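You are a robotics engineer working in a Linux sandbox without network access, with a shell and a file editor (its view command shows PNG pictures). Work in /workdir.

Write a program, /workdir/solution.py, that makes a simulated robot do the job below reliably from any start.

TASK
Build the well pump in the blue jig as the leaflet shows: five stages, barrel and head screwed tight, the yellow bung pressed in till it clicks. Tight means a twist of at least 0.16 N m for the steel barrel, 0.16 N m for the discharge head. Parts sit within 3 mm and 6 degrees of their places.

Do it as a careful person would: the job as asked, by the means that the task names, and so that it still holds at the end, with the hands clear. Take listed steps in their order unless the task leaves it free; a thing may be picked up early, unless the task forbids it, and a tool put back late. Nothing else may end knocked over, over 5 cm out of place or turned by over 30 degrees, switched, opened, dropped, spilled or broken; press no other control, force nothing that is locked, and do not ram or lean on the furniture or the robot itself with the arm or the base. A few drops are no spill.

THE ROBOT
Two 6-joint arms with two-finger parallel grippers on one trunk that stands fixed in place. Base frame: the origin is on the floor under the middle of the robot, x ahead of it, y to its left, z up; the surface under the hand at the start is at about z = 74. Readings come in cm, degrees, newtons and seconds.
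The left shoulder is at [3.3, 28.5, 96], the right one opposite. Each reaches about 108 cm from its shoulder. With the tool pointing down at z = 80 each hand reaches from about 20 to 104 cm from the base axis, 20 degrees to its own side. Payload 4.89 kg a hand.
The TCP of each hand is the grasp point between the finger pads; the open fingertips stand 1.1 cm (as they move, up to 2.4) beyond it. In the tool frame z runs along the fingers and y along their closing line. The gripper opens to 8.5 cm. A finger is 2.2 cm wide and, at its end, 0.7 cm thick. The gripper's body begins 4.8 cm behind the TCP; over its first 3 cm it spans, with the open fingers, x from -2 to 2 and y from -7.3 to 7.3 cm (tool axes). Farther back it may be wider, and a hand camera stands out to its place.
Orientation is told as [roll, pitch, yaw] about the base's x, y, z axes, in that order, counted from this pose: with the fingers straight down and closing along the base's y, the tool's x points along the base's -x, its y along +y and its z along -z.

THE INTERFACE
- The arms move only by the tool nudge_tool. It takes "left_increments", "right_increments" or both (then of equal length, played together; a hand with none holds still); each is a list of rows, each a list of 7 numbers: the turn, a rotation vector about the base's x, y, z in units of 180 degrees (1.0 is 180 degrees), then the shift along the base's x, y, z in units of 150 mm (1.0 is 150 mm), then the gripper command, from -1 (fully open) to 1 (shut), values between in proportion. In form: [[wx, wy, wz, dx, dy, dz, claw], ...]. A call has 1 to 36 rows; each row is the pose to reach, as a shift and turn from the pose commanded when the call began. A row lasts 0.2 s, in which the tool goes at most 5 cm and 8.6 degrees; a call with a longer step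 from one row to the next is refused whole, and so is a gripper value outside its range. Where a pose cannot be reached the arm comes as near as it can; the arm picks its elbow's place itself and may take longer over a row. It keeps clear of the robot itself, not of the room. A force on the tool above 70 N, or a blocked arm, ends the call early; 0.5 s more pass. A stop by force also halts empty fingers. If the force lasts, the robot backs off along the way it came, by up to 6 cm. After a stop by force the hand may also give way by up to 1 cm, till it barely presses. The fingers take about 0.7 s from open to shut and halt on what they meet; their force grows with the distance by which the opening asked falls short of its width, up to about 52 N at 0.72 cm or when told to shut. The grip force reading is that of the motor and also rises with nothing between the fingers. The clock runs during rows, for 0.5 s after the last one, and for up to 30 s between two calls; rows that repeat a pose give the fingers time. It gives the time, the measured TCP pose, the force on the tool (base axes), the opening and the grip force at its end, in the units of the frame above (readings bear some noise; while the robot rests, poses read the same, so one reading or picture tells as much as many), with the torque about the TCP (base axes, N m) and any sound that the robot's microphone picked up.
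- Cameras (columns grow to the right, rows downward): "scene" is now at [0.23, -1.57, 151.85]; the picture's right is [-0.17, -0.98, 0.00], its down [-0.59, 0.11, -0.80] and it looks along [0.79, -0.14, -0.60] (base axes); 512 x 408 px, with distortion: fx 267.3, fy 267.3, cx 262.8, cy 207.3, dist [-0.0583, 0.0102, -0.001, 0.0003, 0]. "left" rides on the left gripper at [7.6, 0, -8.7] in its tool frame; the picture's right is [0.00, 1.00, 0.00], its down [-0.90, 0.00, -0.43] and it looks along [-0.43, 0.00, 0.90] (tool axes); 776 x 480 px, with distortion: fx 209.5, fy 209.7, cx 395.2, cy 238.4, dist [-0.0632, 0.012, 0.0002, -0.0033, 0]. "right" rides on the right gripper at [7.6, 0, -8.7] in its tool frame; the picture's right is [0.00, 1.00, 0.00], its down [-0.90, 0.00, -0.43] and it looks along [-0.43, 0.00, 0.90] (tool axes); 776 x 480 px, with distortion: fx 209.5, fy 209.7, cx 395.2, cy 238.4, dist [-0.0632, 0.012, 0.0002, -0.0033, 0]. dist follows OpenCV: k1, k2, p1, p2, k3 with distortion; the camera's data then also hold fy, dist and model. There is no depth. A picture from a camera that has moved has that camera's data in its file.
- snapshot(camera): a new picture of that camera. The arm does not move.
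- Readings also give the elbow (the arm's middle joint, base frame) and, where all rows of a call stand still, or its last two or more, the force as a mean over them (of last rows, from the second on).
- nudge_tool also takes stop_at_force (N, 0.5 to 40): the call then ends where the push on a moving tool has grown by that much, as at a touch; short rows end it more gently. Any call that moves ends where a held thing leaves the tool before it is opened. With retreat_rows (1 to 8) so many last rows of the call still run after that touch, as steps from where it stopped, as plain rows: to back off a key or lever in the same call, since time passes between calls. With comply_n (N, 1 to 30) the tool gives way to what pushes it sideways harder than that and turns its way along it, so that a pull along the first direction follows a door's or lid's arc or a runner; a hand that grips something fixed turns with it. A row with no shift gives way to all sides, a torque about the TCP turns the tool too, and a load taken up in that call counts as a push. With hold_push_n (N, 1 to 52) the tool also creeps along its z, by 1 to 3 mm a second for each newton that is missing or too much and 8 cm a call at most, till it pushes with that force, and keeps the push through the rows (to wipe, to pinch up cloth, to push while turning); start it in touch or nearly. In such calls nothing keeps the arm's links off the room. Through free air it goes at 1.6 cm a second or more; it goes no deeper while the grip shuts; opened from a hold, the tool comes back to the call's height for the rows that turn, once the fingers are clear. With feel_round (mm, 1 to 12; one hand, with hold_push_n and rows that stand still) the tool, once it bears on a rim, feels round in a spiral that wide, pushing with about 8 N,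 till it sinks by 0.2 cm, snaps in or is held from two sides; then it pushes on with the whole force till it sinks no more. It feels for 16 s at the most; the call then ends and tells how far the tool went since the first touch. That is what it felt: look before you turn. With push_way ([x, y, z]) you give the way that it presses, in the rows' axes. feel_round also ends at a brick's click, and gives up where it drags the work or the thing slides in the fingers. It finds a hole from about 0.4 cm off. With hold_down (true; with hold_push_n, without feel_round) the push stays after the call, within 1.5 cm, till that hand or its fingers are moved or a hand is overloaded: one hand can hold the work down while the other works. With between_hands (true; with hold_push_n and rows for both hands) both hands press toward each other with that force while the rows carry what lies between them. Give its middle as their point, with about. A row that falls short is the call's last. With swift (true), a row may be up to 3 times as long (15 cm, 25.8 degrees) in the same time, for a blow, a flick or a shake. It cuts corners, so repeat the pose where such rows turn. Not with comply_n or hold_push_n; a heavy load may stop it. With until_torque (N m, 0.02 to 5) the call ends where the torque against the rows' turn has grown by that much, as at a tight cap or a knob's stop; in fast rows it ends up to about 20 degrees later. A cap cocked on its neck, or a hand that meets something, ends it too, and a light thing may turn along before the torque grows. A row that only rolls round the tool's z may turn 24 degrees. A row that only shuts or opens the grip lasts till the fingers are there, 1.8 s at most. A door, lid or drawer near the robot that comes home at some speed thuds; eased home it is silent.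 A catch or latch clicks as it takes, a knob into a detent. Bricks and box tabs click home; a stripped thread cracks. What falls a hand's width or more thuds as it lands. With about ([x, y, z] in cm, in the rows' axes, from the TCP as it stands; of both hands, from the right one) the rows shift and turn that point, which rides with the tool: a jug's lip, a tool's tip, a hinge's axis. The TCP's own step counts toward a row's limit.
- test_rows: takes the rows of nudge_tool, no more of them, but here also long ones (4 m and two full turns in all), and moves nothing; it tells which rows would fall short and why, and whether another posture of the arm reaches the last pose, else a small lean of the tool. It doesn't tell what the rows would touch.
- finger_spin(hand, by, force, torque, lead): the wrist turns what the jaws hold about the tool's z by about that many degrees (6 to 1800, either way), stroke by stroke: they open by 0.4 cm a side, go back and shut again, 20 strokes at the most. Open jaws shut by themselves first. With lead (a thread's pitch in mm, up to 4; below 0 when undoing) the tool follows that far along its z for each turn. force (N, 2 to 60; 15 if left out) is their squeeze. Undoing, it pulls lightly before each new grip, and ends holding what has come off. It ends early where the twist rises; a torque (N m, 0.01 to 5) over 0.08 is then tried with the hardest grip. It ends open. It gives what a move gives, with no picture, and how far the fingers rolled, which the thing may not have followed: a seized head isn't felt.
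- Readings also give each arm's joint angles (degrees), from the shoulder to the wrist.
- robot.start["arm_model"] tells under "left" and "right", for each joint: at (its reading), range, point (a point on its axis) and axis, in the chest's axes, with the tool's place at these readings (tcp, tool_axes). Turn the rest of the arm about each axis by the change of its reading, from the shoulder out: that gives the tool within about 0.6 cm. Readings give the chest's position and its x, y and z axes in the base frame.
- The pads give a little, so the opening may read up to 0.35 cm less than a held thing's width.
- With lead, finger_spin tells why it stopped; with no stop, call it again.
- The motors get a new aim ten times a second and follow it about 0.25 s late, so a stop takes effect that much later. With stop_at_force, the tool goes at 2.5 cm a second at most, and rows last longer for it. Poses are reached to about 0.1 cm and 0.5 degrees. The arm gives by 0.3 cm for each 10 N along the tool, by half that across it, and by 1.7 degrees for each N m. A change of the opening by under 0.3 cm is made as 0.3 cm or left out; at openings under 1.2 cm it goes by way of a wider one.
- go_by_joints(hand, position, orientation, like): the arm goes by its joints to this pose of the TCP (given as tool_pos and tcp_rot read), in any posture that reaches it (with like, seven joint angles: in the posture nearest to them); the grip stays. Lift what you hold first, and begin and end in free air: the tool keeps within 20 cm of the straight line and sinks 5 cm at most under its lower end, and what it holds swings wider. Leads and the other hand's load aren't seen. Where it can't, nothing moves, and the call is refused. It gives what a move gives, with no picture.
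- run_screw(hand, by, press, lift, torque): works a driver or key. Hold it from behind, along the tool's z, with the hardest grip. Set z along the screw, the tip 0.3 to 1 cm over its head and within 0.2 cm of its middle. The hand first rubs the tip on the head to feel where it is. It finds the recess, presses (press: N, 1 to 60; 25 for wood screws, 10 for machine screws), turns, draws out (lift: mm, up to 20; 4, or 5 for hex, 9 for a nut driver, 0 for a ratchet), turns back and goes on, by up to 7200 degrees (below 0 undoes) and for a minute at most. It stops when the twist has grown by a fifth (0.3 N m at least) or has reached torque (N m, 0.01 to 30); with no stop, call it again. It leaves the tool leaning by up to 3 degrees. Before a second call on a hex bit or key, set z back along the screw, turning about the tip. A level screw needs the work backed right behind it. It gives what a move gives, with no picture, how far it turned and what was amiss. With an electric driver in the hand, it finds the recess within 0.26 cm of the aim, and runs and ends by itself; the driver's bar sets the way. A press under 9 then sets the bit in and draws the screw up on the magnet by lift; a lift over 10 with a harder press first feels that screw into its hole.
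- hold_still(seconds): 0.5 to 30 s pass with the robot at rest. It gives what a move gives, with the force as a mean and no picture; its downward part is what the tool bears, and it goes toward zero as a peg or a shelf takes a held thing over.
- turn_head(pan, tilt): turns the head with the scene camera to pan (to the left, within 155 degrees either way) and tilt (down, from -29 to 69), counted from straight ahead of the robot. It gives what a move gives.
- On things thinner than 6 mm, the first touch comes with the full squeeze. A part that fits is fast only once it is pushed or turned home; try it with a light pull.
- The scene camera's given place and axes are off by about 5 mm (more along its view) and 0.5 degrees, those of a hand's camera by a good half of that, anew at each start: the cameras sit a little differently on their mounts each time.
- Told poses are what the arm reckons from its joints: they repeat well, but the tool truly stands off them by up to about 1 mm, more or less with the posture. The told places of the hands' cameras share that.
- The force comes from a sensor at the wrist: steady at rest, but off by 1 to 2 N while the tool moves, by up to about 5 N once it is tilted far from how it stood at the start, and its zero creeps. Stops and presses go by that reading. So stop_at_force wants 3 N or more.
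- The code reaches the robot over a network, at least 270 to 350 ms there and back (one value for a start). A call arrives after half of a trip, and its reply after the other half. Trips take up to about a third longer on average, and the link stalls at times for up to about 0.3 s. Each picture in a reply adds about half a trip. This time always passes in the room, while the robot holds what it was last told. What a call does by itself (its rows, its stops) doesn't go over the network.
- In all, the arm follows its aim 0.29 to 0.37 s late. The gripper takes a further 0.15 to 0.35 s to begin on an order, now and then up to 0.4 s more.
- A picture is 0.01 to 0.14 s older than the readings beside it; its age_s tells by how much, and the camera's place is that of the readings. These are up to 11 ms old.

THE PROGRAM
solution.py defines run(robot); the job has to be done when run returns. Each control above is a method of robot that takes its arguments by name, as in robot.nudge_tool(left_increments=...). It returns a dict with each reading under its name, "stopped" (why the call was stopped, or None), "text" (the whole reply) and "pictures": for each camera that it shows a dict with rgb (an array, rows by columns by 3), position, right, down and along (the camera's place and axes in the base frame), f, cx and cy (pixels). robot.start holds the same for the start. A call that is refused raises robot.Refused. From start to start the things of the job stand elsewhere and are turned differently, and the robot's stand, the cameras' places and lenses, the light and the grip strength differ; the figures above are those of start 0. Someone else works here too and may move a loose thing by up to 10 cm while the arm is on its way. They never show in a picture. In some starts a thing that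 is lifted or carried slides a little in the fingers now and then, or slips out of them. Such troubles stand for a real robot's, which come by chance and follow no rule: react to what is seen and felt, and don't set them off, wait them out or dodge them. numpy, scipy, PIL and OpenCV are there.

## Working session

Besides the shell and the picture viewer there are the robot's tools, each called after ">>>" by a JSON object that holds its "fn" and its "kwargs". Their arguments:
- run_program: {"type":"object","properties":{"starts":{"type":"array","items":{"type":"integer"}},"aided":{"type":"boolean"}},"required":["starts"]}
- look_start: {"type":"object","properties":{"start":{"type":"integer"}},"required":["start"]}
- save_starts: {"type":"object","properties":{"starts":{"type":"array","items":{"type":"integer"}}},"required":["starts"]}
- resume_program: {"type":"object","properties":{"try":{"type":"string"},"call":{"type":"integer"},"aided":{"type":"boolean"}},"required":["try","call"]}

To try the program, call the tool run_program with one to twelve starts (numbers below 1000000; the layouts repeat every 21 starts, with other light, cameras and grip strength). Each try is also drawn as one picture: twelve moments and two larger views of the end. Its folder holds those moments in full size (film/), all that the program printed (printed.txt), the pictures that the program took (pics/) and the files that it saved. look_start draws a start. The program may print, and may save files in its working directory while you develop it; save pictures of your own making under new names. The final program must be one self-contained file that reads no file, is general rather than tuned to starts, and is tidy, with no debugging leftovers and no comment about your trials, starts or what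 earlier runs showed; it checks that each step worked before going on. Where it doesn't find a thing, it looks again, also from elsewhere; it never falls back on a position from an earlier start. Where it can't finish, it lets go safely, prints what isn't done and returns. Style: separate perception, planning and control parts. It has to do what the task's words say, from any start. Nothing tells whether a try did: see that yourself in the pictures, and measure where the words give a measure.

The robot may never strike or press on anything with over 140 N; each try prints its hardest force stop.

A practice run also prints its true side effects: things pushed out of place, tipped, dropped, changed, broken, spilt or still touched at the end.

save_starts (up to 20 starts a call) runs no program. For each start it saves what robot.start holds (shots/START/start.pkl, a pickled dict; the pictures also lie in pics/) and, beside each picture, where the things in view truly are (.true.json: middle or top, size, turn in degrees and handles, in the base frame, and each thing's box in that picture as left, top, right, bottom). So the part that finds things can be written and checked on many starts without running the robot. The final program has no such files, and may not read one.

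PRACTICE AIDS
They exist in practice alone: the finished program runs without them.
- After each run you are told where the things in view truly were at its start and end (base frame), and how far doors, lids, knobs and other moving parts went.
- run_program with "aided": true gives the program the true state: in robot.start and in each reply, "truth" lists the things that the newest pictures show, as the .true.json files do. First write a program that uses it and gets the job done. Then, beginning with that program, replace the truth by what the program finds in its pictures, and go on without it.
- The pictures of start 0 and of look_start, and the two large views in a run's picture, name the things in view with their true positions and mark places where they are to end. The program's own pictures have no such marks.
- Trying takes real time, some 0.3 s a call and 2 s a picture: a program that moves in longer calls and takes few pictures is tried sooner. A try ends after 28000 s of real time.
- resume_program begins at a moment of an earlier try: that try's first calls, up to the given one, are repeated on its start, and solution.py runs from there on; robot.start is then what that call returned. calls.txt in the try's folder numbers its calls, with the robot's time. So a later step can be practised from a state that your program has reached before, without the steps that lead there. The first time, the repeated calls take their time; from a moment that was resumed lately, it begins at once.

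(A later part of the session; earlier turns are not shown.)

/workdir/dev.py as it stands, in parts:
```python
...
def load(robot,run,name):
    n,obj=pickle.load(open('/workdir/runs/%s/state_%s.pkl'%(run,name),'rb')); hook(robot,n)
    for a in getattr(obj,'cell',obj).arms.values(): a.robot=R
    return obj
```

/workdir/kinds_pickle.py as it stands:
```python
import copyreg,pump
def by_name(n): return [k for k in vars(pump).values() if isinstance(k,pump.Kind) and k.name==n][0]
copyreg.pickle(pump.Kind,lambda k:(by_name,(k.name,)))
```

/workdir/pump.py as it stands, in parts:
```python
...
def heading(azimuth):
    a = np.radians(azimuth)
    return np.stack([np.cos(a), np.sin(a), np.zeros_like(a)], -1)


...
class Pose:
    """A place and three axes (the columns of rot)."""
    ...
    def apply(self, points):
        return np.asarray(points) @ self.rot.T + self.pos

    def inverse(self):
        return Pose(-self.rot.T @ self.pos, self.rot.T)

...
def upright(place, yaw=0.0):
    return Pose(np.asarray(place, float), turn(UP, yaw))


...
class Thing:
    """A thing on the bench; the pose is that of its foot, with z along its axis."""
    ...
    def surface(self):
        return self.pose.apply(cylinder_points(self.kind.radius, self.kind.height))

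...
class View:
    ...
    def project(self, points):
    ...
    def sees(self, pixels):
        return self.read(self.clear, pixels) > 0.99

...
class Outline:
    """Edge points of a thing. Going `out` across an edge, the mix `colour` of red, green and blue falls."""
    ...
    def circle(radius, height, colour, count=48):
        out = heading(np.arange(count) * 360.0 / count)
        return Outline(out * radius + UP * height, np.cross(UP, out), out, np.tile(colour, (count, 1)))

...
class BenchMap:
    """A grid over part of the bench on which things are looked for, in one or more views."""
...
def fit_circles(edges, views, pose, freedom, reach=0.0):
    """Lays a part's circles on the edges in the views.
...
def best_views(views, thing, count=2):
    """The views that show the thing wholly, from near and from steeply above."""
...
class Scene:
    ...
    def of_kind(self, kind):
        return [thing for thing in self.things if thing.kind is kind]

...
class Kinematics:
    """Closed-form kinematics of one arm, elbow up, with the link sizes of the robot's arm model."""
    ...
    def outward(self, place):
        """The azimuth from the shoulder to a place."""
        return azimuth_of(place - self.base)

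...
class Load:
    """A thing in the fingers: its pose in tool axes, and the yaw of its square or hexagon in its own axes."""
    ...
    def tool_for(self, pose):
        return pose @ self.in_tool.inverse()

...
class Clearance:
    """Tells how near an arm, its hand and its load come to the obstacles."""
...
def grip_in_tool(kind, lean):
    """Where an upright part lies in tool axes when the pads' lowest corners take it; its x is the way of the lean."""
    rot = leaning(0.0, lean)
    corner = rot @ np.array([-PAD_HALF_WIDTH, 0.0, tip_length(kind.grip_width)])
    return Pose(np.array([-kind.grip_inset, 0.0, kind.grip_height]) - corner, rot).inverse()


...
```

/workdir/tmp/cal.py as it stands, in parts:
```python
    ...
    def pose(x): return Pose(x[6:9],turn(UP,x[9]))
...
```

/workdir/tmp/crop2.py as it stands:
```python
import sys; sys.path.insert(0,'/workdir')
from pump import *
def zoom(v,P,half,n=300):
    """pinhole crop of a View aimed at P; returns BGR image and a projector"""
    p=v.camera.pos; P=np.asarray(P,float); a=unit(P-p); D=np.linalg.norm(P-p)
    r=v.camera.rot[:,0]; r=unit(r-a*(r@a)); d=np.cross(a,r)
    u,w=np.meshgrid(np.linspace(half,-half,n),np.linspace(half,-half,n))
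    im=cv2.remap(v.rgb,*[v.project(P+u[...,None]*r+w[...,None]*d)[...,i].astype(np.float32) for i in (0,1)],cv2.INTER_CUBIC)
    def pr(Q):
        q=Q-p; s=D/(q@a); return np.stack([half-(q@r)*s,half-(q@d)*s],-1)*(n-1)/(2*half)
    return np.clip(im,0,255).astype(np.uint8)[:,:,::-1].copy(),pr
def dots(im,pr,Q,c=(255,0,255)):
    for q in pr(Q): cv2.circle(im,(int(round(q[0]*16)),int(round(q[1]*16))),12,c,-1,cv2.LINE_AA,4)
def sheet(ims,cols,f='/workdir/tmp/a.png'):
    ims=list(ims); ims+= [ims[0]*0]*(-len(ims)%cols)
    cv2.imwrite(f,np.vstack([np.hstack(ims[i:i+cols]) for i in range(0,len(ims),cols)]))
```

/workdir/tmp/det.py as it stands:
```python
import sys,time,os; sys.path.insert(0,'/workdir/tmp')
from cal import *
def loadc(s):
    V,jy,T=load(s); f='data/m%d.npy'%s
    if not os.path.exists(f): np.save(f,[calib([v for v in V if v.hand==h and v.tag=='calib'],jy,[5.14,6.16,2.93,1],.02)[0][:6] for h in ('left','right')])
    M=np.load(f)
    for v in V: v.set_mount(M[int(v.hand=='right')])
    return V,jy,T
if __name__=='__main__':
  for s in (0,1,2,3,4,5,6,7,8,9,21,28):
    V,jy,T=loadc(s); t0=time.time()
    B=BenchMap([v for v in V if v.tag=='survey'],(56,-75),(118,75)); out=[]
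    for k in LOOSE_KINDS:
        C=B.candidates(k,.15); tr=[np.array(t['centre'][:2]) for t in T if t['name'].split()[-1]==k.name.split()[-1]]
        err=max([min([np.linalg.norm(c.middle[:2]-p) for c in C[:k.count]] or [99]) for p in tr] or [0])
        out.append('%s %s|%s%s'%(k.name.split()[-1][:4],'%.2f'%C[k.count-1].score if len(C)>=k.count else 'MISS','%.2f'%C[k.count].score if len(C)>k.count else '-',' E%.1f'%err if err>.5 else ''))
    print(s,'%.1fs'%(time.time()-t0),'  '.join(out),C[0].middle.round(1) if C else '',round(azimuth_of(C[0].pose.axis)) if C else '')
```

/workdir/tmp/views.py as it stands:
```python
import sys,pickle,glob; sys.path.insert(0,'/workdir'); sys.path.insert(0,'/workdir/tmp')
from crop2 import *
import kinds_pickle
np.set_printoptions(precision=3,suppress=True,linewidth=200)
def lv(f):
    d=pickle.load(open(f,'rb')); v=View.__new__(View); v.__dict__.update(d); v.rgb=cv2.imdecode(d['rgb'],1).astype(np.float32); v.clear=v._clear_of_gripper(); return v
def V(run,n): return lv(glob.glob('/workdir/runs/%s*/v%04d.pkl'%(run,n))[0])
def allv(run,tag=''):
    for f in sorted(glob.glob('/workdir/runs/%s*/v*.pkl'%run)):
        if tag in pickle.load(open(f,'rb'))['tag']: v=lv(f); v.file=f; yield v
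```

View /workdir/tmp/a.png

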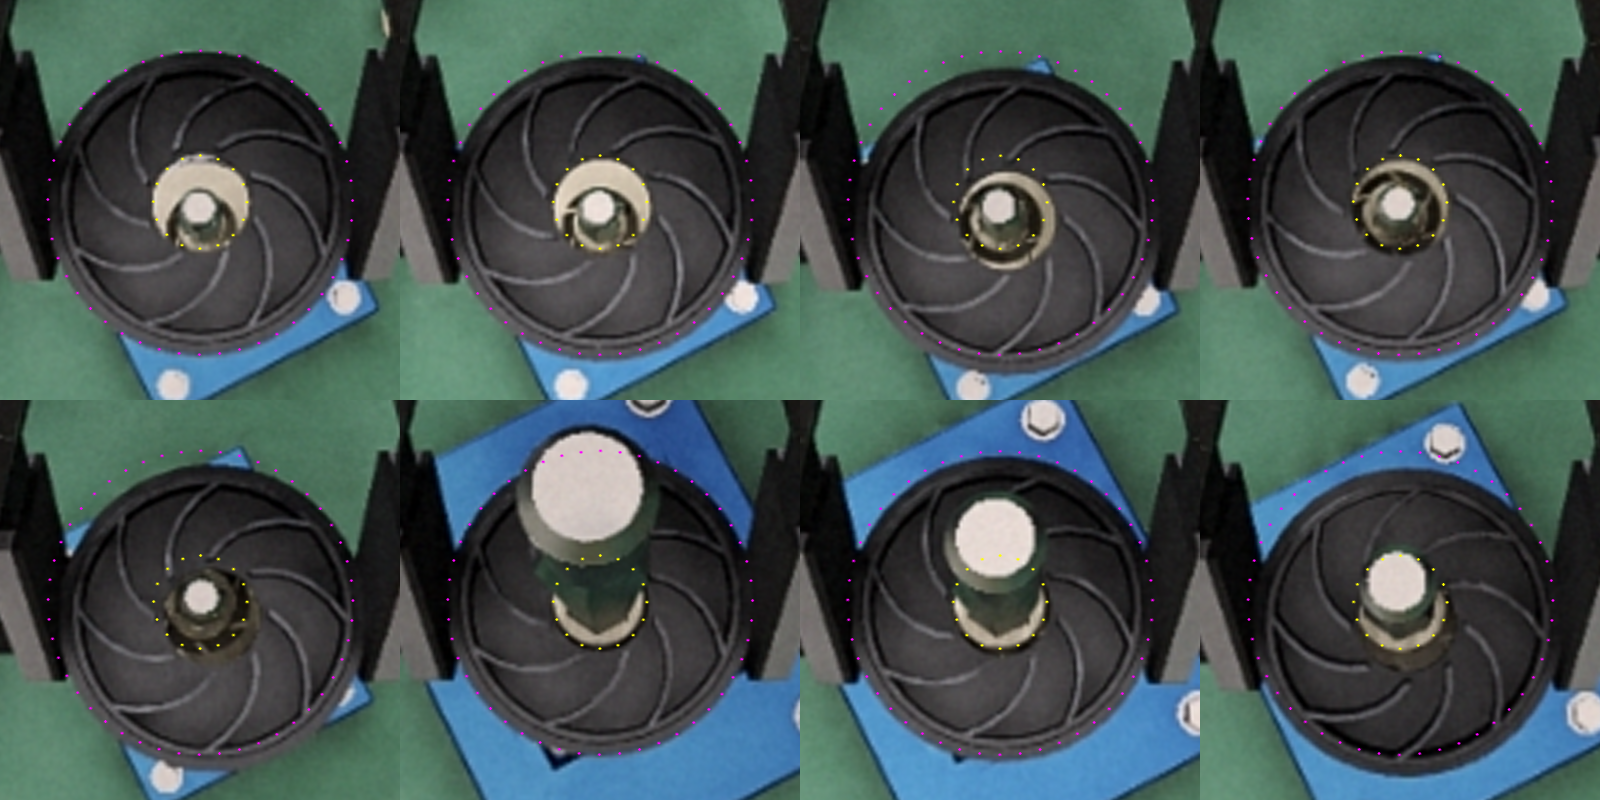

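```bash
cd /workdir && grep -rh "stopped in row" runs/01[0-3]*/printed.txt runs/00[5-9]*/printed.txt | cut -c1-400 | head -3; sed -n '/STATE imp2/,/STATE dif2/p' runs/013_start2/log.txt | cut -c1-150
```

```text
pump.Trouble: the right arm was stopped in row 1 (right hand): the held thing left the tool; the commanded pose is now the measured one
pump.Trouble: the left arm was stopped in row 7 (left hand): the held thing left the tool; the commanded pose is now the measured one
touch 8.5 t 10.2 pos [67.97, -56.97, 75.03] rot [0.0, 0.1, 0.0] F [-0.9, 0.1, 0.9] T [-0.01, -0.14, 0.03] gap 8.52 gf 0.2 stop stopped in row 17 (right hand): the force on the tool changed by as much as was asked; the commanded pose now lies on the row's line, as far along as the tool got snd None
STATE imp2 341
342 t623 l fetch/travel/park/go n20 tcp [54.94 48.08 97.91] off [-0.06  0.08 -0.09] F [ 0.3 -0.2  0.8] T [0.08 0.08 0.02] gap 5.35 0.0 
343 t626 r put/fetch/travel/go n12 tcp [ 84.54 -26.99  85.4 ] off [ 0.04  0.17 -0.08] F [ 1.3 -0.2  0.8] T [0.02 0.21 0.09] gap 7.0 0.1 
345 LOOK r put/fetch/sight F [1.1 0.1 0.8] T [-0.01  0.2   0.05] gap 7.0
346 t630 r put/fetch/travel/go n2 tcp [ 86.3  -26.2   79.12] off [ 0.03  0.11 -0.06] F [ 1.4 -0.1  0.5] T [0.03 0.23 0.08] gap 7.0 0.0 
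348 LOOK r put/fetch/sight F [ 1.5 -0.2  0.4] T [0.05 0.23 0.09] gap 7.0
349 t633 r put/fetch/move n1 tcp [ 86.18 -26.21  79.11] off [-0.02  0.09 -0.07] F [1.5 0.  0.4] T [0.02 0.24 0.08] gap 7.0 0.0 
350 t635 r put/fetch/feel n7 tcp [ 86.2  -26.19  76.42] off [-0.    0.11 -0.06] F [ 1.5 -0.2  0.8] T [0.04 0.26 0.09] gap 7.0 0.0 
351 t638 r put/fetch/set_gap n1 tcp [ 86.2  -26.19  76.42] off [-0.    0.11 -0.06] F [ 1.5 -0.2  1.1] T [0.05 0.3  0.09] gap 5.47 45.7 
353 LOOK r put/fetch F [1.6 0.  0.7] T [0.04 0.26 0.08] gap 5.47
354 t641 r put/fetch/move n3 part [ 86.56 -26.18  76.96] off [ 0.01  0.11 -0.1 ] F [ 2.1  0.4 -0.1] T [-0.04  0.28  0.05] gap 5.47 45.8 
355 t644 r put/travel/go n7 part [ 86.53 -26.18  97.49] off [-0.01  0.11 -0.09] F [ 2.6 -0.3  0.4] T [0.06 0.37 0.12] gap 5.47 45.6 
356 t646 r put/travel/go n6 part [84.37 -3.23 97.49] off [-0.01  0.11 -0.09] F [ 0.9 -0.4  0.1] T [0.09 0.15 0.11] gap 5.47 45.5 
357 t648 r put/travel/go n3 part [84.38 -3.22 91.13] off [ 0.    0.12 -0.07] F [ 1.1 -0.3 -0.5] T [0.09 0.16 0.13] gap 5.47 45.8 
359 LOOK r put F [ 0.9  0.3 -0.4] T [0.02 0.14 0.09] gap 5.47
360 t651 r put/move n2 part [86.03  0.14 91.15] off [-0.02  0.09 -0.05] F [ 0.1 -1.3 -0.4] T [0.22 0.04 0.08] gap 5.47 45.0 
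361 t652 r put/move n1 part [86.03  0.13 90.42] off [-0.02  0.08 -0.08] F [ 1.1 -1.   0. ] T [0.15 0.16 0.18] gap 5.47 45.8 
363 LOOK r put F [ 1.  -1.3  0.2] T [0.16 0.16 0.18] gap 5.47
364 t657 r put/feel n11 part [86.05  0.14 89.15] off [ 0.    0.09 -0.05] F [ 0.6 -0.6 -0.1] T [0.11 0.12 0.1 ] gap 5.47 45.2 
365 t663 r put/feel n21 part [86.12  0.08 84.16] off [ 0.02  0.09 -0.04] F [1.1 0.  0.2] T [0.02 0.17 0.14] gap 5.47 45.4 
366 t664 r put/feel n15 part [86.14  0.07 84.02] off [ 0.04  0.08 -0.  ] F [ 0.7 -0.3  1.2] T [0.04 0.14 0.12] gap 5.47 46.0 STOP stopped in row 5 (ri
367 t667 r put/feel n23 part [86.16  0.06 84.02] off [0.05 0.07 0.01] F [ 0.8 -0.4  1.2] T [0.05 0.15 0.13] gap 5.47 45.6 STOP stopped in row 7 (right
368 t669 r put/feel n23 part [86.17  0.05 83.97] off [ 0.06  0.05 -0.  ] F [1.1 0.  1.4] T [-0.01  0.14  0.1 ] gap 5.47 45.7 STOP stopped in row 9 (ri
369 t673 r put/feel n22 part [86.19  0.03 83.79] off [ 0.06  0.02 -0.  ] F [-0.8 -2.7  2. ] T [0.1  0.04 0.05] gap 5.53 45.6 STOP stopped in row 15 (r
371 LOOK r put F [ 1.4 -1.2  2.7] T [0.06 0.05 0.06] gap 5.53
372 t677 r put/set_gap n1 tcp [85.81 -0.11 86.07] off [-0.02  0.12 -0.14] F [ 0.6  0.4 -0.3] T [0.03 0.12 0.05] gap 6.47 0.1 
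373 t678 r put/move n2 tcp [85.81 -0.14 89.11] off [-0.02  0.09 -0.1 ] F [ 0.5 -0.4  0.1] T [0.12 0.07 0.06] gap 6.47 0.1 
375 LOOK r put F [ 0.5 -0.4  0.1] T [0.09 0.09 0.05] gap 6.47
376 t682 r put/move n3 tcp [85.81 -0.12 93.53] off [-0.02  0.11 -0.09] F [ 1.  -0.7 -0.1] T [0.13 0.16 0.13] gap 6.47 0.0 
STATE dif2 376
```

```bash
cd /workdir && cat > tmp/t11.py <<'E'
import sys; sys.path.insert(0,'/workdir/tmp')
from views import *
ims=[]
for n,m in ((285,291),(353,359),(421,427),(489,495)):
    v=V('013_start2',n); w=V('013_start2',m); u=V('013_start2',n-5)
    p=v.tool@w.load.in_tool; print(n,v.tag,p.pos,[ (t['centre'],t['tilt']) for t in v.truth if 'diffuser' in t['name'] and np.linalg.norm(np.array(t['centre'])-p.pos)<2.2],[ (t['centre'],t['tilt']) for t in u.truth if 'diffuser' in t['name'] and np.linalg.norm(np.array(t['centre'])-p.pos)<2.2])
    for x in (v,w):
        p=x.tool@w.load.in_tool
        im,pr=zoom(x,p.apply(UP*1.6),3.6,400); dots(im,pr,p.apply(Outline.circle(2.75,1.6,RED).points)); dots(im,pr,p.apply(Outline.circle(.87,1.2,RED,16).points),(0,255,255)); ims.append(im)
sheet(ims[::2]+ims[1::2],4)
E
python3 tmp/t11.py
```

```text
285 put/fetch [ 77.788 -21.336  74.   ] [([77.7, -21.3, 75.0], 0)] [([77.7, -21.3, 75.0], 0)]
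353 put/fetch [ 86.549 -26.181  74.   ] [([86.7, -25.9, 75.0], 0)] [([86.7, -26.0, 75.0], 0)]
421 put/fetch [ 89.863 -34.728  74.   ] [([89.8, -34.7, 75.0], 0)] [([89.8, -34.7, 75.0], 0)]
489 put/fetch [ 99.669 -25.859  74.   ] [([99.6, -25.5, 75.0], 0)] [([99.6, -25.6, 75.0], 0)]
```

View /workdir/tmp/a.png

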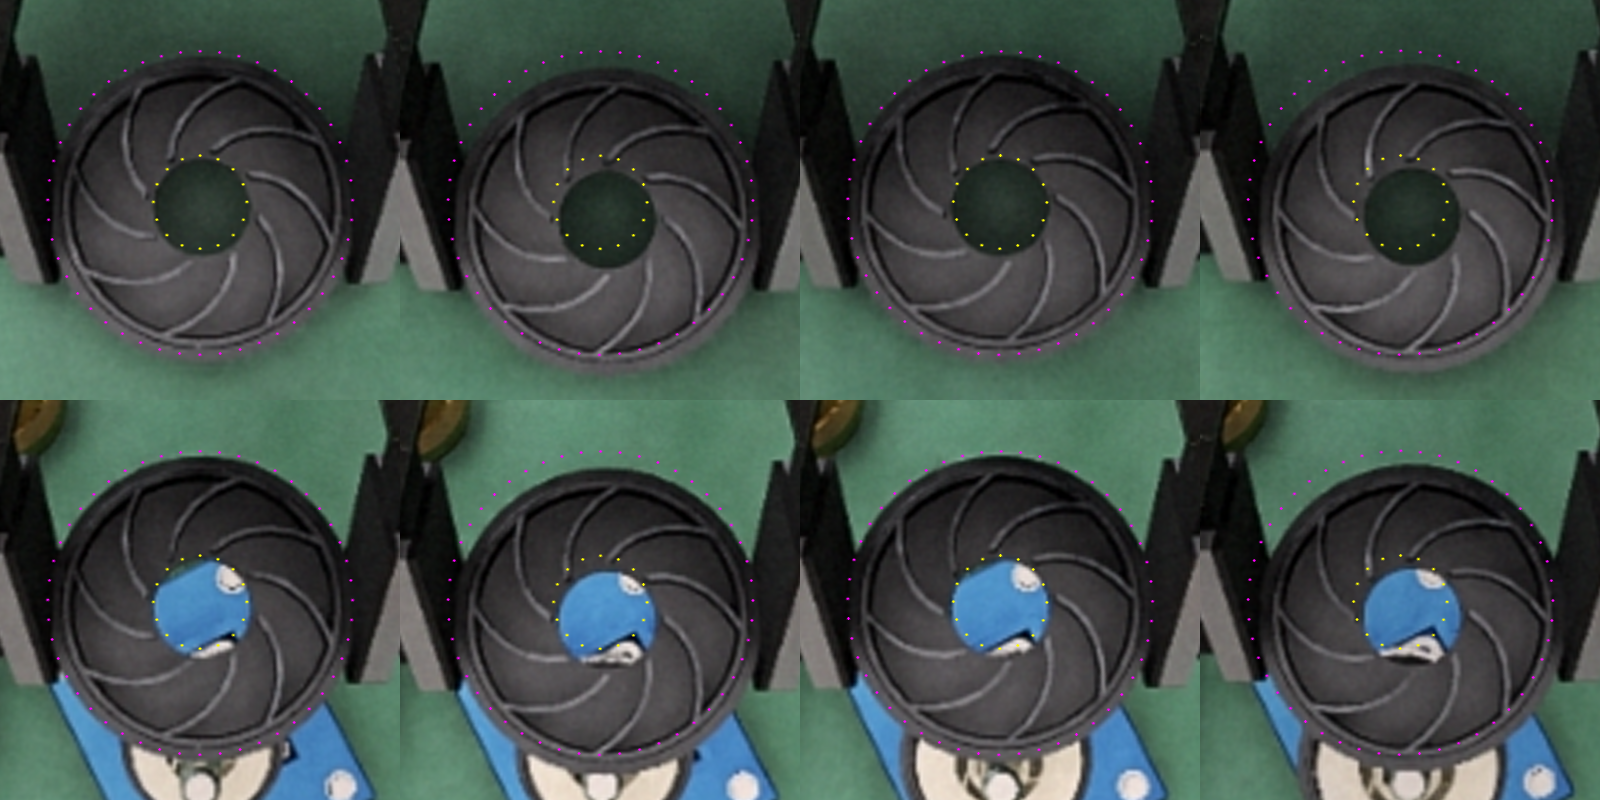

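```bash
cd /workdir && cat runs/013_start2/printed.txt | cut -c1-170; cat > tmp/t12.py <<'E'
import sys,copy; sys.path.insert(0,'/workdir/tmp')
from views import *
E=((2.75, 1.6, RED-GREEN, "far"), (2.75, 0.0, RED-GREEN, "near"),(0.9,1.3,GREEN-RED,""))
for run in ('013_start2','013_start0'):
  for v in allv(run,'put'):
    tr=lambda w:[(t['centre'],t['tilt']) for t in v.truth if w in t['name'] and abs(t['centre'][0]-86)<3]
    if v.load is not None and v.load.kind in (DIFFUSER,IMPELLER):
        p=v.tool@v.load.in_tool
        if p.pos[2]<90: continue
        q,s=fit_circles(E if v.load.kind is DIFFUSER else IMPELLER.edges,[v],p,[.5,.5,0,0,0,0],.5)
        w=copy.copy(v); w.clear=np.ones_like(v.clear)
        J=np.array([86,0 if run[-1]=='2' else -5,76.2])
        t,st=fit_circles(SHAFT.edges,[w],upright(J),[1,1,0,0,0,0],.6)
        print(v.n,v.hand[0],v.load.kind.name[-8:],'inhand',(v.tool.inverse()@q).pos,round(s,2),'at',q.pos[:2],'tip',(t.pos-J)[:2],round(st,2),tr('shaft'),tr('housing'))
E
python3 tmp/t12.py
```

```text
suction housing l touch 0.62 F10 -0.03 F18 -0.03 F28 -0.05 ([86.0, 0.0, 77.7], -180.0, 1, [75.0, 80.3]) after ([86.0, 0.0, 77.6], -180.0, 0, [75.0, 80.2])
strainer band l touch 1.57 F10 1.57 F18 1.57 F28 1.23 ([86.0, 0.0, 77.6], -101.0, 1, [76.6, 78.7]) after ([86.0, 0.0, 77.6], -101.0, 0, [76.6, 78.6])
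pump shaft l touch 1.21 F10 1.21 F18 1.21 F28 1.22 ([86.0, -0.1, 83.2], -123.0, 0, [76.2, 90.2]) after ([86.0, 0.0, 83.2], -122.0, 0, [76.2, 90.2])
impeller l tip [-0.03  0.08] 0.89 touch 14.58 F10 14.58 F18 14.56 F28 5.21 ([86.1, 0.0, 81.0], 58.0, 0, [80.2, 81.8]) after ([86.1, 0.0, 81.1], 58.0, 0, [80.2, 81.9])
diffuser r tip [0.04 0.  ] 1.0 touch 5.04 F10 5.04 F18 5.05 F28 5.02 ([86.0, 0.0, 81.0], -1.0, 0, [80.0, 82.0]) after ([86.0, 0.0, 81.0], -1.0, 0, [80.0, 81.9])
impeller r tip [0.04 0.05] 1.0 touch 14.66 F10 14.65 F18 13.39 F28 6.97 ([86.1, 0.0, 82.8], 177.0, 0, [81.9, 83.6]) after ([86.0, 0.0, 82.8], 177.0, 0, [82.0, 83.6])
diffuser r tip [0.01 0.05] 0.7 touch 6.91 F10 6.7 F18 6.7 F28 6.69 ([86.0, 0.1, 82.7], -83.0, 1, [81.7, 83.7]) after ([86.0, 0.1, 82.7], -83.0, 0, [81.7, 83.6])
impeller l tip [0.07 0.11] 1.0 touch 14.68 F10 14.66 F18 8.63 F28 8.64 ([86.0, 0.0, 84.4], -63.0, 0, [83.6, 85.2]) after ([86.0, 0.0, 84.4], -63.0, 0, [83.6, 85.2])
diffuser r tip [-0.05  0.06] 0.78 touch 9.02 F10 9.02 F18 8.97 F28 8.79 ([86.0, 0.3, 84.9], -116.0, 10, [83.4, 86.4]) after ([86.1, 0.1, 84.4], -114.0, 0, [83.4, 85.3])
impeller l tip [0.09 0.28] 1.0 touch 14.85 F10 14.77 F18 14.48 F28 10.32 ([86.0, 0.1, 86.1], -123.0, 0, [85.3, 86.9]) after ([86.0, 0.1, 86.1], -123.0, 0, [85.3, 87.0])
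diffuser r tip [-0.06  0.2 ] 1.0 touch 10.09 F10 10.08 F18 10.08 F28 10.04 ([86.1, 0.2, 86.1], 117.0, 0, [85.1, 87.1]) after ([86.1, 0.1, 86.1], 118.0, 0, [85.1, 87.0])
impeller l tip [0.02 0.24] 1.0 touch 14.83 F10 14.49 F18 11.99 F28 12.03 ([85.9, 0.1, 87.8], 57.0, 0, [87.0, 88.6]) after ([85.9, 0.1, 87.8], 57.0, 0, [87.0, 88.6])
diffuser r tip [-0.1   0.25] 0.67 touch 12.45 F10 12.45 F18 12.34 F28 12.24 ([86.0, 0.4, 88.3], -67.0, 12, [86.6, 90.0]) after ([85.9, 0.4, 88.2], -67.0, 11, [86.6, 89.9]
bronze bush l tip [-0.13  0.28] 1.0 touch 14.41 F10 14.4 F18 14.28 F28 14.19 ([85.8, 0.2, 90.0], -177.0, 3, [89.3, 90.8]) after ([85.8, 0.2, 90.0], -177.0, 8, [89.2, 90.8
valve seat l tip [-0.15  0.25] 0.93 touch 15.1 F10 13.76 F18 13.76 F28 13.46 ([85.9, 0.0, 89.5], -111.0, 0, [88.4, 90.5]) after ([85.9, 0.0, 89.5], -111.0, 0, [88.5, 90.5
valve poppet l touch 15.45 F10 15.43 F18 14.66 F28 14.63 ([86.0, -0.1, 90.6], 74.0, 0, [89.7, 91.6]) after ([85.9, 0.0, 90.6], 74.0, 0, [89.7, 91.6])
valve spring l touch 15.18 F10 15.17 F18 15.17 F28 15.16 [0, 0, 0, [0]] after [0, 0, 0, [0]]
187 l impeller inhand [-0.948  0.014  2.338] 0.94 at [84.82   2.979] tip [-0.045  0.08 ] 0.85 [([86.0, 0.0, 83.2], 0)] [([86.0, 0.0, 77.6], 0)]
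191 l impeller inhand [-0.952  0.016  2.335] 1.0 at [85.916  0.072] tip [-0.057  0.018] 1.0 [([86.0, 0.0, 83.2], 0)] [([86.0, 0.0, 77.6], 0)]
221 r diffuser inhand [-1.007  0.016  2.358] 0.66 at [84.407 -3.239] tip [ 0.146 -0.001] 1.0 [([86.0, 0.0, 83.2], 0)] [([86.0, 0.0, 77.6], 0)]
225 r diffuser inhand [-1.004  0.016  2.36 ] 0.53 at [86.129  0.054] tip [0.164 0.033] 1.0 [([86.0, 0.0, 83.2], 0)] [([86.0, 0.0, 77.6], 0)]
257 r impeller inhand [-1.085  0.019  2.318] 1.0 at [84.755 -2.819] tip [0.145 0.04 ] 1.0 [([86.0, 0.0, 83.2], 0)] [([86.0, 0.0, 77.6], 0)]
261 r impeller inhand [-1.087  0.02   2.316] 1.0 at [86.204  0.149] tip [0.151 0.053] 1.0 [([86.0, 0.0, 83.2], 0)] [([86.0, 0.0, 77.6], 0)]
291 r diffuser inhand [-0.948  0.02   2.326] 0.68 at [84.385 -3.19 ] tip [0.079 0.074] 0.93 [([86.0, 0.0, 83.2], 0)] [([86.0, 0.0, 77.6], 0)]
295 r diffuser inhand [-0.948  0.019  2.326] 0.52 at [86.134  0.231] tip [0.158 0.097] 1.0 [([86.0, 0.0, 83.2], 0)] [([86.0, 0.0, 77.6], 0)]
326 l impeller inhand [-0.96   0.016  2.284] 0.99 at [84.564  2.803] tip [0.024 0.1  ] 1.0 [([86.0, 0.0, 83.2], 0)] [([86.0, 0.0, 77.6], 0)]
330 l impeller inhand [-0.96   0.017  2.284] 1.0 at [85.993  0.063] tip [0.014 0.093] 1.0 [([86.0, 0.0, 83.2], 0)] [([86.0, 0.0, 77.6], 0)]
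359 r diffuser inhand [-0.864  0.012  2.352] 0.68 at [84.409 -2.868] tip [0.05  0.055] 0.78 [([86.0, 0.0, 83.2], 0)] [([86.0, 0.0, 77.6], 0)]
363 r diffuser inhand [-0.867  0.023  2.35 ] 0.5 at [86.074  0.475] tip [0.059 0.066] 1.0 [([86.0, 0.0, 83.2], 0)] [([86.0, 0.0, 77.6], 0)]
394 l impeller inhand [-0.913  0.017  2.363] 1.0 at [84.697  3.062] tip [0.038 0.266] 1.0 [([86.0, 0.1, 83.2], 1)] [([86.0, 0.0, 77.6], 0)]
398 l impeller inhand [-0.915  0.018  2.362] 0.99 at [86.035  0.333] tip [0.044 0.27 ] 1.0 [([86.0, 0.1, 83.2], 1)] [([86.0, 0.0, 77.6], 0)]
427 r diffuser inhand [-0.99   0.009  2.25 ] 0.64 at [84.419 -3.104] tip [0.038 0.19 ] 1.0 [([86.0, 0.1, 83.2], 1)] [([86.0, 0.0, 77.6], 0)]
431 r diffuser inhand [-0.991  0.016  2.249] 0.52 at [86.105  0.402] tip [0.048 0.212] 1.0 [([86.0, 0.1, 83.2], 1)] [([86.0, 0.0, 77.6], 0)]
462 l impeller inhand [-0.9    0.017  2.323] 0.98 at [84.62   2.942] tip [-0.032  0.229] 1.0 [([86.0, 0.1, 83.2], 1)] [([86.0, 0.0, 77.6], 0)]
466 l impeller inhand [-0.902  0.018  2.322] 0.97 at [85.862  0.224] tip [-0.057  0.212] 1.0 [([86.0, 0.1, 83.2], 1)] [([86.0, 0.0, 77.6], 0)]
495 r diffuser inhand [-0.79   0.015  2.439] 0.64 at [84.348 -2.823] tip [-0.007  0.241] 0.7 [([85.9, 0.1, 83.2], 1)] [([86.0, 0.0, 77.6], 0)]
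499 r diffuser inhand [-0.789  0.017  2.44 ] 0.47 at [85.97   0.767] tip [-0.055  0.231] 1.0 [([85.9, 0.1, 83.2], 1)] [([86.0, 0.0, 77.6], 0)]
189 l impeller inhand [-1.013  0.026  2.354] 0.91 at [84.254 -2.321] tip [-0.051 -0.112] 1.0 [([86.0, -5.1, 83.2], 0)] [([86.0, -5.1, 77.6], 0)]
193 l impeller inhand [-1.012  0.026  2.354] 0.96 at [85.944 -5.102] tip [-0.037 -0.136] 1.0 [([86.0, -5.1, 83.2], 0)] [([86.0, -5.1, 77.6], 0)]
223 r diffuser inhand [-0.666 -0.018  2.464] 0.64 at [84.167 -7.913] tip [ 0.029 -0.025] 0.56 [([86.0, -5.0, 83.2], 0)] [([86.0, -5.0, 77.6], 0)]
227 r diffuser inhand [-0.666 -0.023  2.463] 0.51 at [86.113 -4.631] tip [0.005 0.017] 1.0 [([86.0, -5.0, 83.2], 0)] [([86.0, -5.0, 77.6], 0)]
260 l impeller inhand [-0.972  0.028  2.261] 0.99 at [84.81  -2.055] tip [0.044 0.001] 1.0 [([86.0, -5.0, 83.2], 0)] [([86.0, -5.0, 77.6], 0)]
264 l impeller inhand [-0.975  0.027  2.259] 0.96 at [86.079 -4.941] tip [0.022 0.032] 1.0 [([86.0, -5.0, 83.2], 0)] [([86.0, -5.0, 77.6], 0)]
294 r diffuser inhand [-0.96  -0.018  2.322] 0.56 at [84.125 -8.348] tip [0.071 0.047] 0.59 [([86.0, -5.0, 83.2], 1)] [([86.0, -5.0, 77.6], 0)]
298 r diffuser inhand [-0.959 -0.02   2.323] 0.51 at [86.145 -4.836] tip [0.061 0.027] 1.0 [([86.0, -5.0, 83.2], 1)] [([86.0, -5.0, 77.6], 0)]
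```

```bash
cd /workdir && tail -14 runs/013_start5/log.txt | cut -c1-220; echo; grep -l "left the tool" runs/*/printed.txt runs/*/log.txt; tail -12 runs/010_start1/log.txt 2>/dev/null| cut -c1-220; tail -8 runs/009_start1/log.txt | cut -c1-220
```

```text
143 LOOK r put F [-0.5 -0.8 -0.6] T [ 0.1  -0.04  0.03] gap 7.08
STATE band 143
144 t266 r travel/park/go n21 tcp [ 54.98 -48.    97.96] off [-0.02  0.   -0.04] F [ 0.1 -0.6  0.3] T [0.05 0.04 0.09] gap 7.08 0.1 
145 t268 l travel/go n1 tcp [55.05 48.04 99.91] off [ 0.05  0.04 -0.09] F [ 0.8 -1.4 -0.2] T [0.14 0.07 0.02] gap 3.52 0.0 
146 t272 l travel/go n14 tcp [93.46 25.41 99.95] off [ 0.03  0.   -0.05] F [ 0.8 -1.1  0.5] T [0.13 0.1  0.06] gap 3.52 0.1 
147 t273 l travel/go n3 tcp [93.48 25.38 93.4 ] off [ 0.05 -0.03 -0.08] F [ 1.2 -0.9  0.6] T [0.12 0.18 0.05] gap 3.52 0.1 
149 LOOK l  F [ 1.1 -1.1  0.6] T [0.14 0.14 0.06] gap 3.52
150 t276 l move n1 tcp [93.75 25.5  93.36] off [ 0.06  0.04 -0.12] F [ 1.2 -1.5  0.2] T [0.15 0.13 0.07] gap 3.52 0.0 
151 t281 l feel n20 tcp [93.78 25.47 85.44] off [ 0.09  0.01 -0.04] F [ 0.6 -0.9  0.5] T [0.11 0.08 0.05] gap 3.52 0.0 
152 t283 l set_gap n1 tcp [93.78 25.47 85.44] off [ 0.09  0.01 -0.04] F [ 0.5 -0.8  0.9] T [0.08 0.1  0.02] gap 1.0 47.9 
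154 LOOK l  F [ 0.4 -1.   0.6] T [0.08 0.07 0.04] gap 1.0
155 t288 l feel n10 part [94.51 25.05 78.37] off [ 0.04  0.   -0.07] F [ 0.4 -1.6 -1.8] T [0.17 0.02 0.09] gap 1.0 47.9 
156 t289 l put/travel/go n2 part [94.53 25.07 82.89] off [ 0.06  0.02 -0.07] F [ 0.9 -1.1 -1.6] T [0.12 0.1  0.04] gap 1.0 48.0 
157 t292 l put/travel/go n7 part [86.06  0.01 82.88] off [ 0.02 -0.02 -0.08] F [ 2.2 -1.7  0.5] T [ 0.21  0.27 -0.09] gap 0.0 35.3 STOP stopped in row 7 (left hand): the held thing left the tool; the commanded pose is no

runs/010_start1/printed.txt
runs/013_start5/printed.txt
runs/010_start1/log.txt
runs/013_start5/log.txt
87 t160 r put/fetch/travel/go n17 tcp [ 84.8  -15.14  88.24] off [-0.02  0.04  0.01] F [ 0.  -0.8  0.1] T [0.09 0.01 0.11] gap 7.0 0.1 
89 LOOK r put/fetch/sight F [ 0.  -0.5  0.1] T [0.06 0.02 0.1 ] gap 7.04
90 t164 r put/fetch/travel/go n3 tcp [87.77 -9.89 82.46] off [0.01 0.05 0.03] F [ 0.2 -0.7  0.4] T [0.06 0.03 0.13] gap 7.04 0.1 
92 LOOK r put/fetch/sight F [ 0.1 -0.7  0.6] T [0.06 0.04 0.13] gap 7.04
93 t167 r put/fetch/move n1 tcp [87.77 -9.9  82.46] off [0.01 0.05 0.03] F [ 0.2 -0.5  0.6] T [0.05 0.03 0.13] gap 7.04 0.1 
94 t170 r put/fetch/feel n8 tcp [87.77 -9.89 79.22] off [ 0.01  0.06 -0.01] F [ 0.4 -0.5  0.6] T [0.04 0.08 0.14] gap 7.04 0.1 
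95 t172 r put/fetch/set_gap n1 tcp [87.77 -9.89 79.24] off [0.01 0.06 0.01] F [ 1.1 -0.2  0.5] T [0.09 0.05 0.07] gap 5.47 59.7 
97 LOOK r put/fetch F [-0.5  0.1  0.6] T [0.08 0.01 0.14] gap 5.47
98 t176 r put/fetch/move n3 part [88.11 -9.39 76.96] off [-0.02  0.07 -0.03] F [ 0.  -0.4 -5.2] T [0.06 0.03 0.09] gap 5.47 60.3 
99 t177 r put/travel/go n2 part [88.1  -9.43 82.75] off [-0.02  0.03 -0.01] F [ 0.1 -0.3 -5.4] T [0.04 0.01 0.07] gap 5.47 60.3 
100 t179 r put/travel/go n4 part [85.95  5.02 83.11] off [-0.06  0.02  0.35] F [ 0.1 -1.2 -0.2] T [ 0.17 -0.01  0.1 ] gap 5.07 2.4 
101 t180 r put/travel/go n2 part [85.99  4.99 82.49] off [-0.01 -0.01 -0.  ] F [ 0.2 -0.5 -0.1] T [0.06 0.02 0.12] gap 0.0 0.4 STOP stopped in row 1 (right hand): the held thing left the tool; the commanded pose is now t
161 t266 l put/move n1 part [85.97  4.98 80.29] off [ 0.01 -0.03 -0.01] F [ 2.3 -0.9 -2.5] T [ 0.13  0.26 -0.03] gap 0.99 61.4 
163 LOOK l _run_module_as_main/_run_code/put F [ 2.3 -0.9 -2.6] T [ 0.12  0.28 -0.04] gap 0.99
164 t274 l _run_code/put/feel n36 part [85.99  4.96 77.19] off [ 0.03 -0.05  0.  ] F [ 3.  -1.1  0. ] T [ 0.18  0.31 -0.03] gap 0.99 60.5 STOP stopped in row 24 (left hand): the force on the tool changed by as much as wa
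166 LOOK l _run_module_as_main/_run_code/put F [ 3.  -1.1 -0.4] T [ 0.16  0.28 -0.03] gap 0.99
167 t277 l _run_code/put/set_gap n1 tcp [85.48  5.76 88.34] off [ 0.03 -0.05  0.  ] F [ 2.5 -0.9 -0.2] T [ 0.15  0.33 -0.05] gap 2.01 0.0 
168 t279 l put/move n2 tcp [85.46  5.79 91.31] off [ 0.01 -0.02 -0.03] F [ 2.  -0.5 -1.5] T [ 0.01  0.22 -0.03] gap 2.01 0.0 
170 LOOK l _run_module_as_main/_run_code/put F [ 2.  -0.5 -1.5] T [ 0.01  0.23 -0.03] gap 2.01
STATE shaft 170
```

```bash
cd /workdir && cat > tmp/t13.py <<'E'
import sys; sys.path.insert(0,'/workdir/tmp')
from det import loadc
from views import *
ims=[]
for s in (0,2,3,4,8):
    Vs,jy,T=loadc(s); sc=pickle.load(open('data/scene%d.pkl'%s,'rb'))
    print(s,[t for t in T if 'barrel' in t['name']])
    B=BenchMap([v for v in Vs if v.tag=='survey'],(56,-75),(118,75))
    b=sc.of_kind(BARREL)[0]
    if s==3: b=Thing(BARREL,Pose(np.array([95.,-30,77])-UP*6.5))
    for v in best_views(Vs,b,2): ims.append(zoom(v,b.middle,10 if s!=3 else 25,320)[0])
    h=sc.of_kind(HEAD)[0]; v=min([v for v in Vs if v.sees(v.project(h.surface())).mean()>.95],key=lambda v:np.linalg.norm(v.camera.pos-h.middle)); ims.append(zoom(v,h.middle,4.2,320)[0])
sheet(ims[0::3]+ims[1::3]+ims[2::3],5)
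E
python3 tmp/t13.py
```

```text
0 []
2 []
3 []
4 []
8 []
```

View /workdir/tmp/a.png

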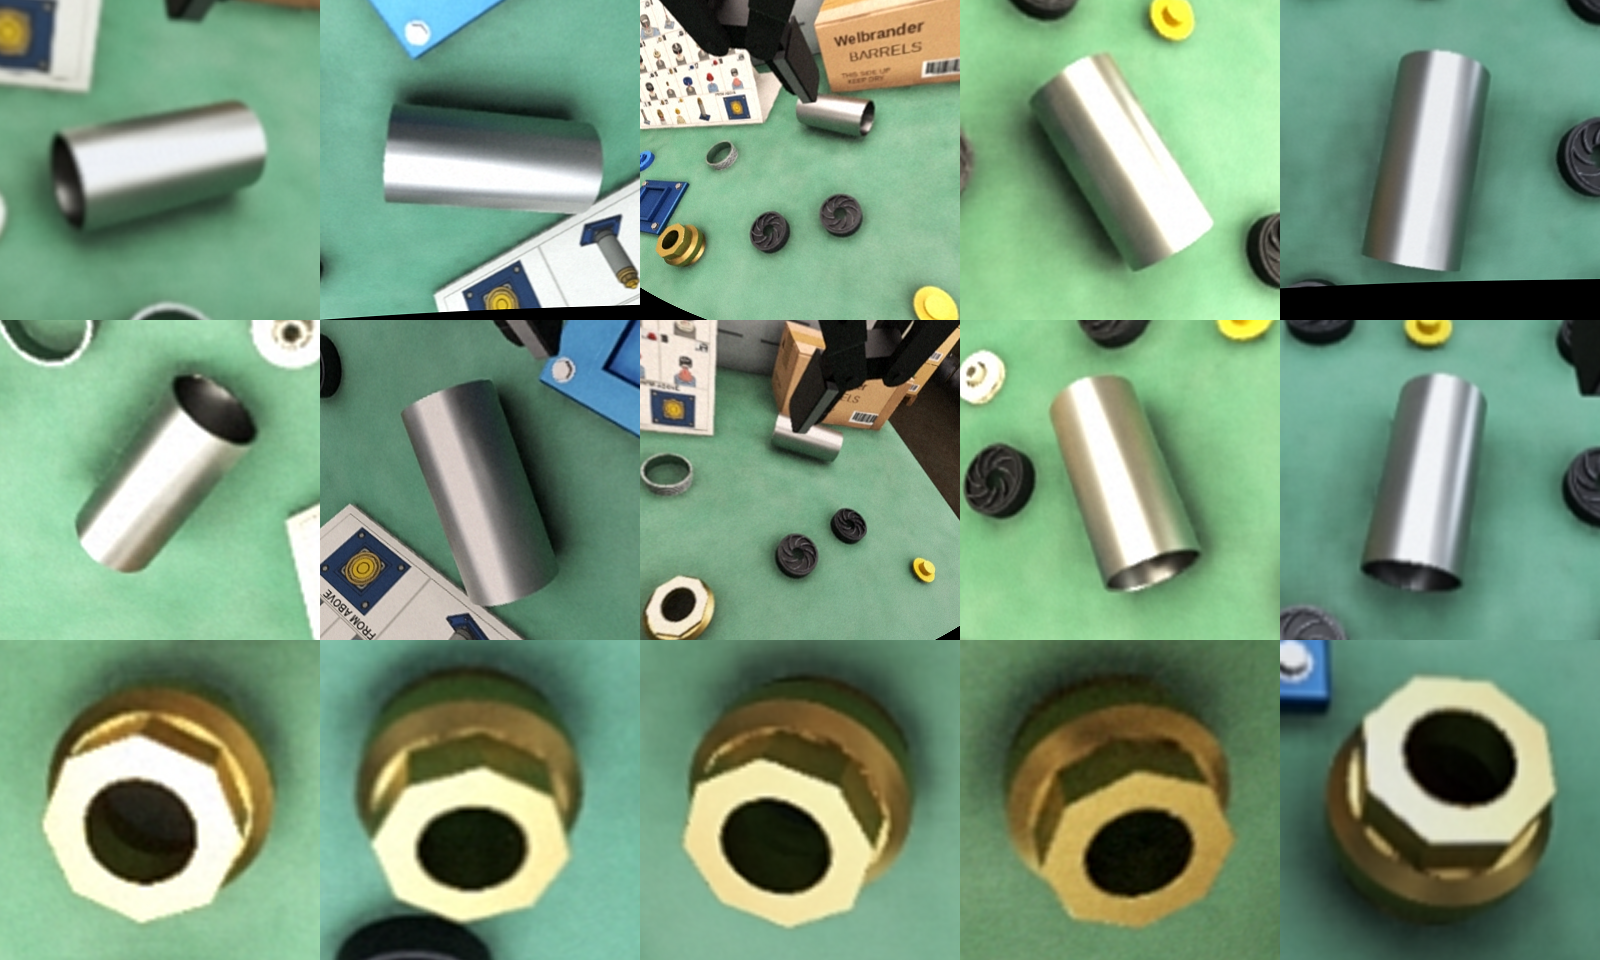

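```bash
cd /workdir && cat > tmp/t14.py <<'E'
import sys,copy; sys.path.insert(0,'/workdir/tmp')
from views import *
ims=[]
for run in ('013_start2','013_start0','013_start5','010_start1'):
  k=0
  for v in allv(run):
    sh=[t for t in v.truth or [] if 'shaft' in t['name']]
    if not sh: continue
    tip=np.array(sh[0]['centre'])+UP*7
    d=v.camera.pos-tip
    if np.linalg.norm(d[:2])<2.2 and d[2]>4 and k<6 and (v.load is None or v.load.kind is SHAFT):
        k+=1; im,pr=zoom(v,tip-UP*1.9,1.6,260); cv2.putText(im,'%d %s %d'%(v.n,d.round(1),sh[0]['yaw']),(2,12),0,.4,(0,0,255)); ims.append(im)
        dots(im,pr,tip-UP*1.9+heading(sh[0]['yaw']+np.arange(6)*60.)*.7)
sheet(ims,6)
E
python3 tmp/t14.py
```

```text
(no output)
```

View /workdir/tmp/a.png

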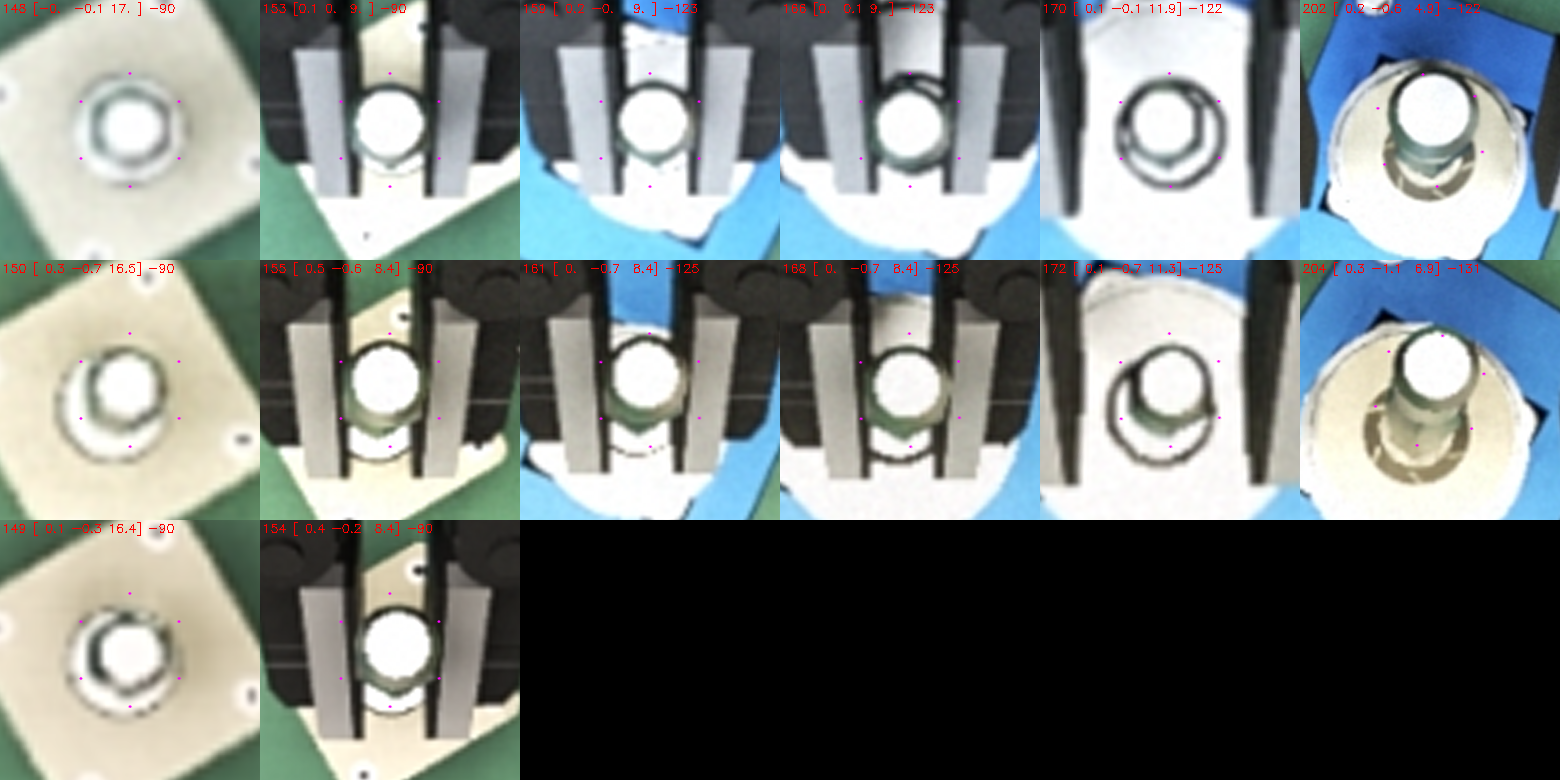

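```bash
cd /workdir && cat > tmp/t15.py <<'E'
import sys,copy; sys.path.insert(0,'/workdir/tmp')
from views import *
import dataclasses
for s in (0,1,2,6):
    st=pickle.load(open('shots/%d/start.pkl'%s,'rb')); sc=pickle.load(open('data/scene%d.pkl'%s,'rb')); J=sc.jig.pose.pos
    print(s,J,st['chest position'])
    for hand in ('left','right'):
        kin=Kinematics(st,hand); out=[]
        for kind,z in ((BARREL,78.7),(BARREL,93),(HEAD,90.5),(HEAD,94)):
          for lean in (35,):
            L=Load(kind,grip_in_tool(kind,lean)); C=Clearance(kin,sc.walls,7.5)
            ok=[int(sw) for sw in np.arange(0,180,2.) if C.at(L.tool_for(upright([J[0],J[1],z],kin.outward(J)+kin.inward*sw)))>1]
            out.append((kind.name[-4:],z,ok[:1]+ok[-1:],len(ok)*2))
        print(' ',hand,out)
E
python3 tmp/t15.py
```

```text
0 [86. -5. 74.] [0.01, 0.01, 96.0]
  left [('rrel', 78.7, [0, 76], 78), ('rrel', 93, [0, 62], 64), ('head', 90.5, [0, 72], 74), ('head', 94, [0, 70], 72)]
  right [('rrel', 78.7, [0, 92], 94), ('rrel', 93, [0, 76], 78), ('head', 90.5, [0, 88], 90), ('head', 94, [0, 84], 86)]
1 [86.  5. 74.] [0.0, 0.02, 96.01]
  left [('rrel', 78.7, [0, 92], 94), ('rrel', 93, [0, 76], 78), ('head', 90.5, [0, 88], 90), ('head', 94, [0, 84], 86)]
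  right [('rrel', 78.7, [0, 76], 78), ('rrel', 93, [0, 62], 64), ('head', 90.5, [0, 72], 74), ('head', 94, [0, 70], 72)]
2 [86.  0. 74.] [0.01, 0.02, 96.02]
  left [('rrel', 78.7, [0, 84], 86), ('rrel', 93, [0, 70], 72), ('head', 90.5, [0, 80], 82), ('head', 94, [0, 78], 80)]
  right [('rrel', 78.7, [0, 84], 86), ('rrel', 93, [0, 70], 72), ('head', 90.5, [0, 80], 82), ('head', 94, [0, 78], 80)]
6 [ 86. -10.  74.] [-0.01, 0.01, 96.0]
  left [('rrel', 78.7, [2, 66], 66), ('rrel', 93, [2, 50], 50), ('head', 90.5, [2, 62], 62), ('head', 94, [2, 60], 60)]
  right [('rrel', 78.7, [0, 98], 100), ('rrel', 93, [0, 84], 86), ('head', 90.5, [0, 94], 96), ('head', 94, [0, 90], 92)]
```

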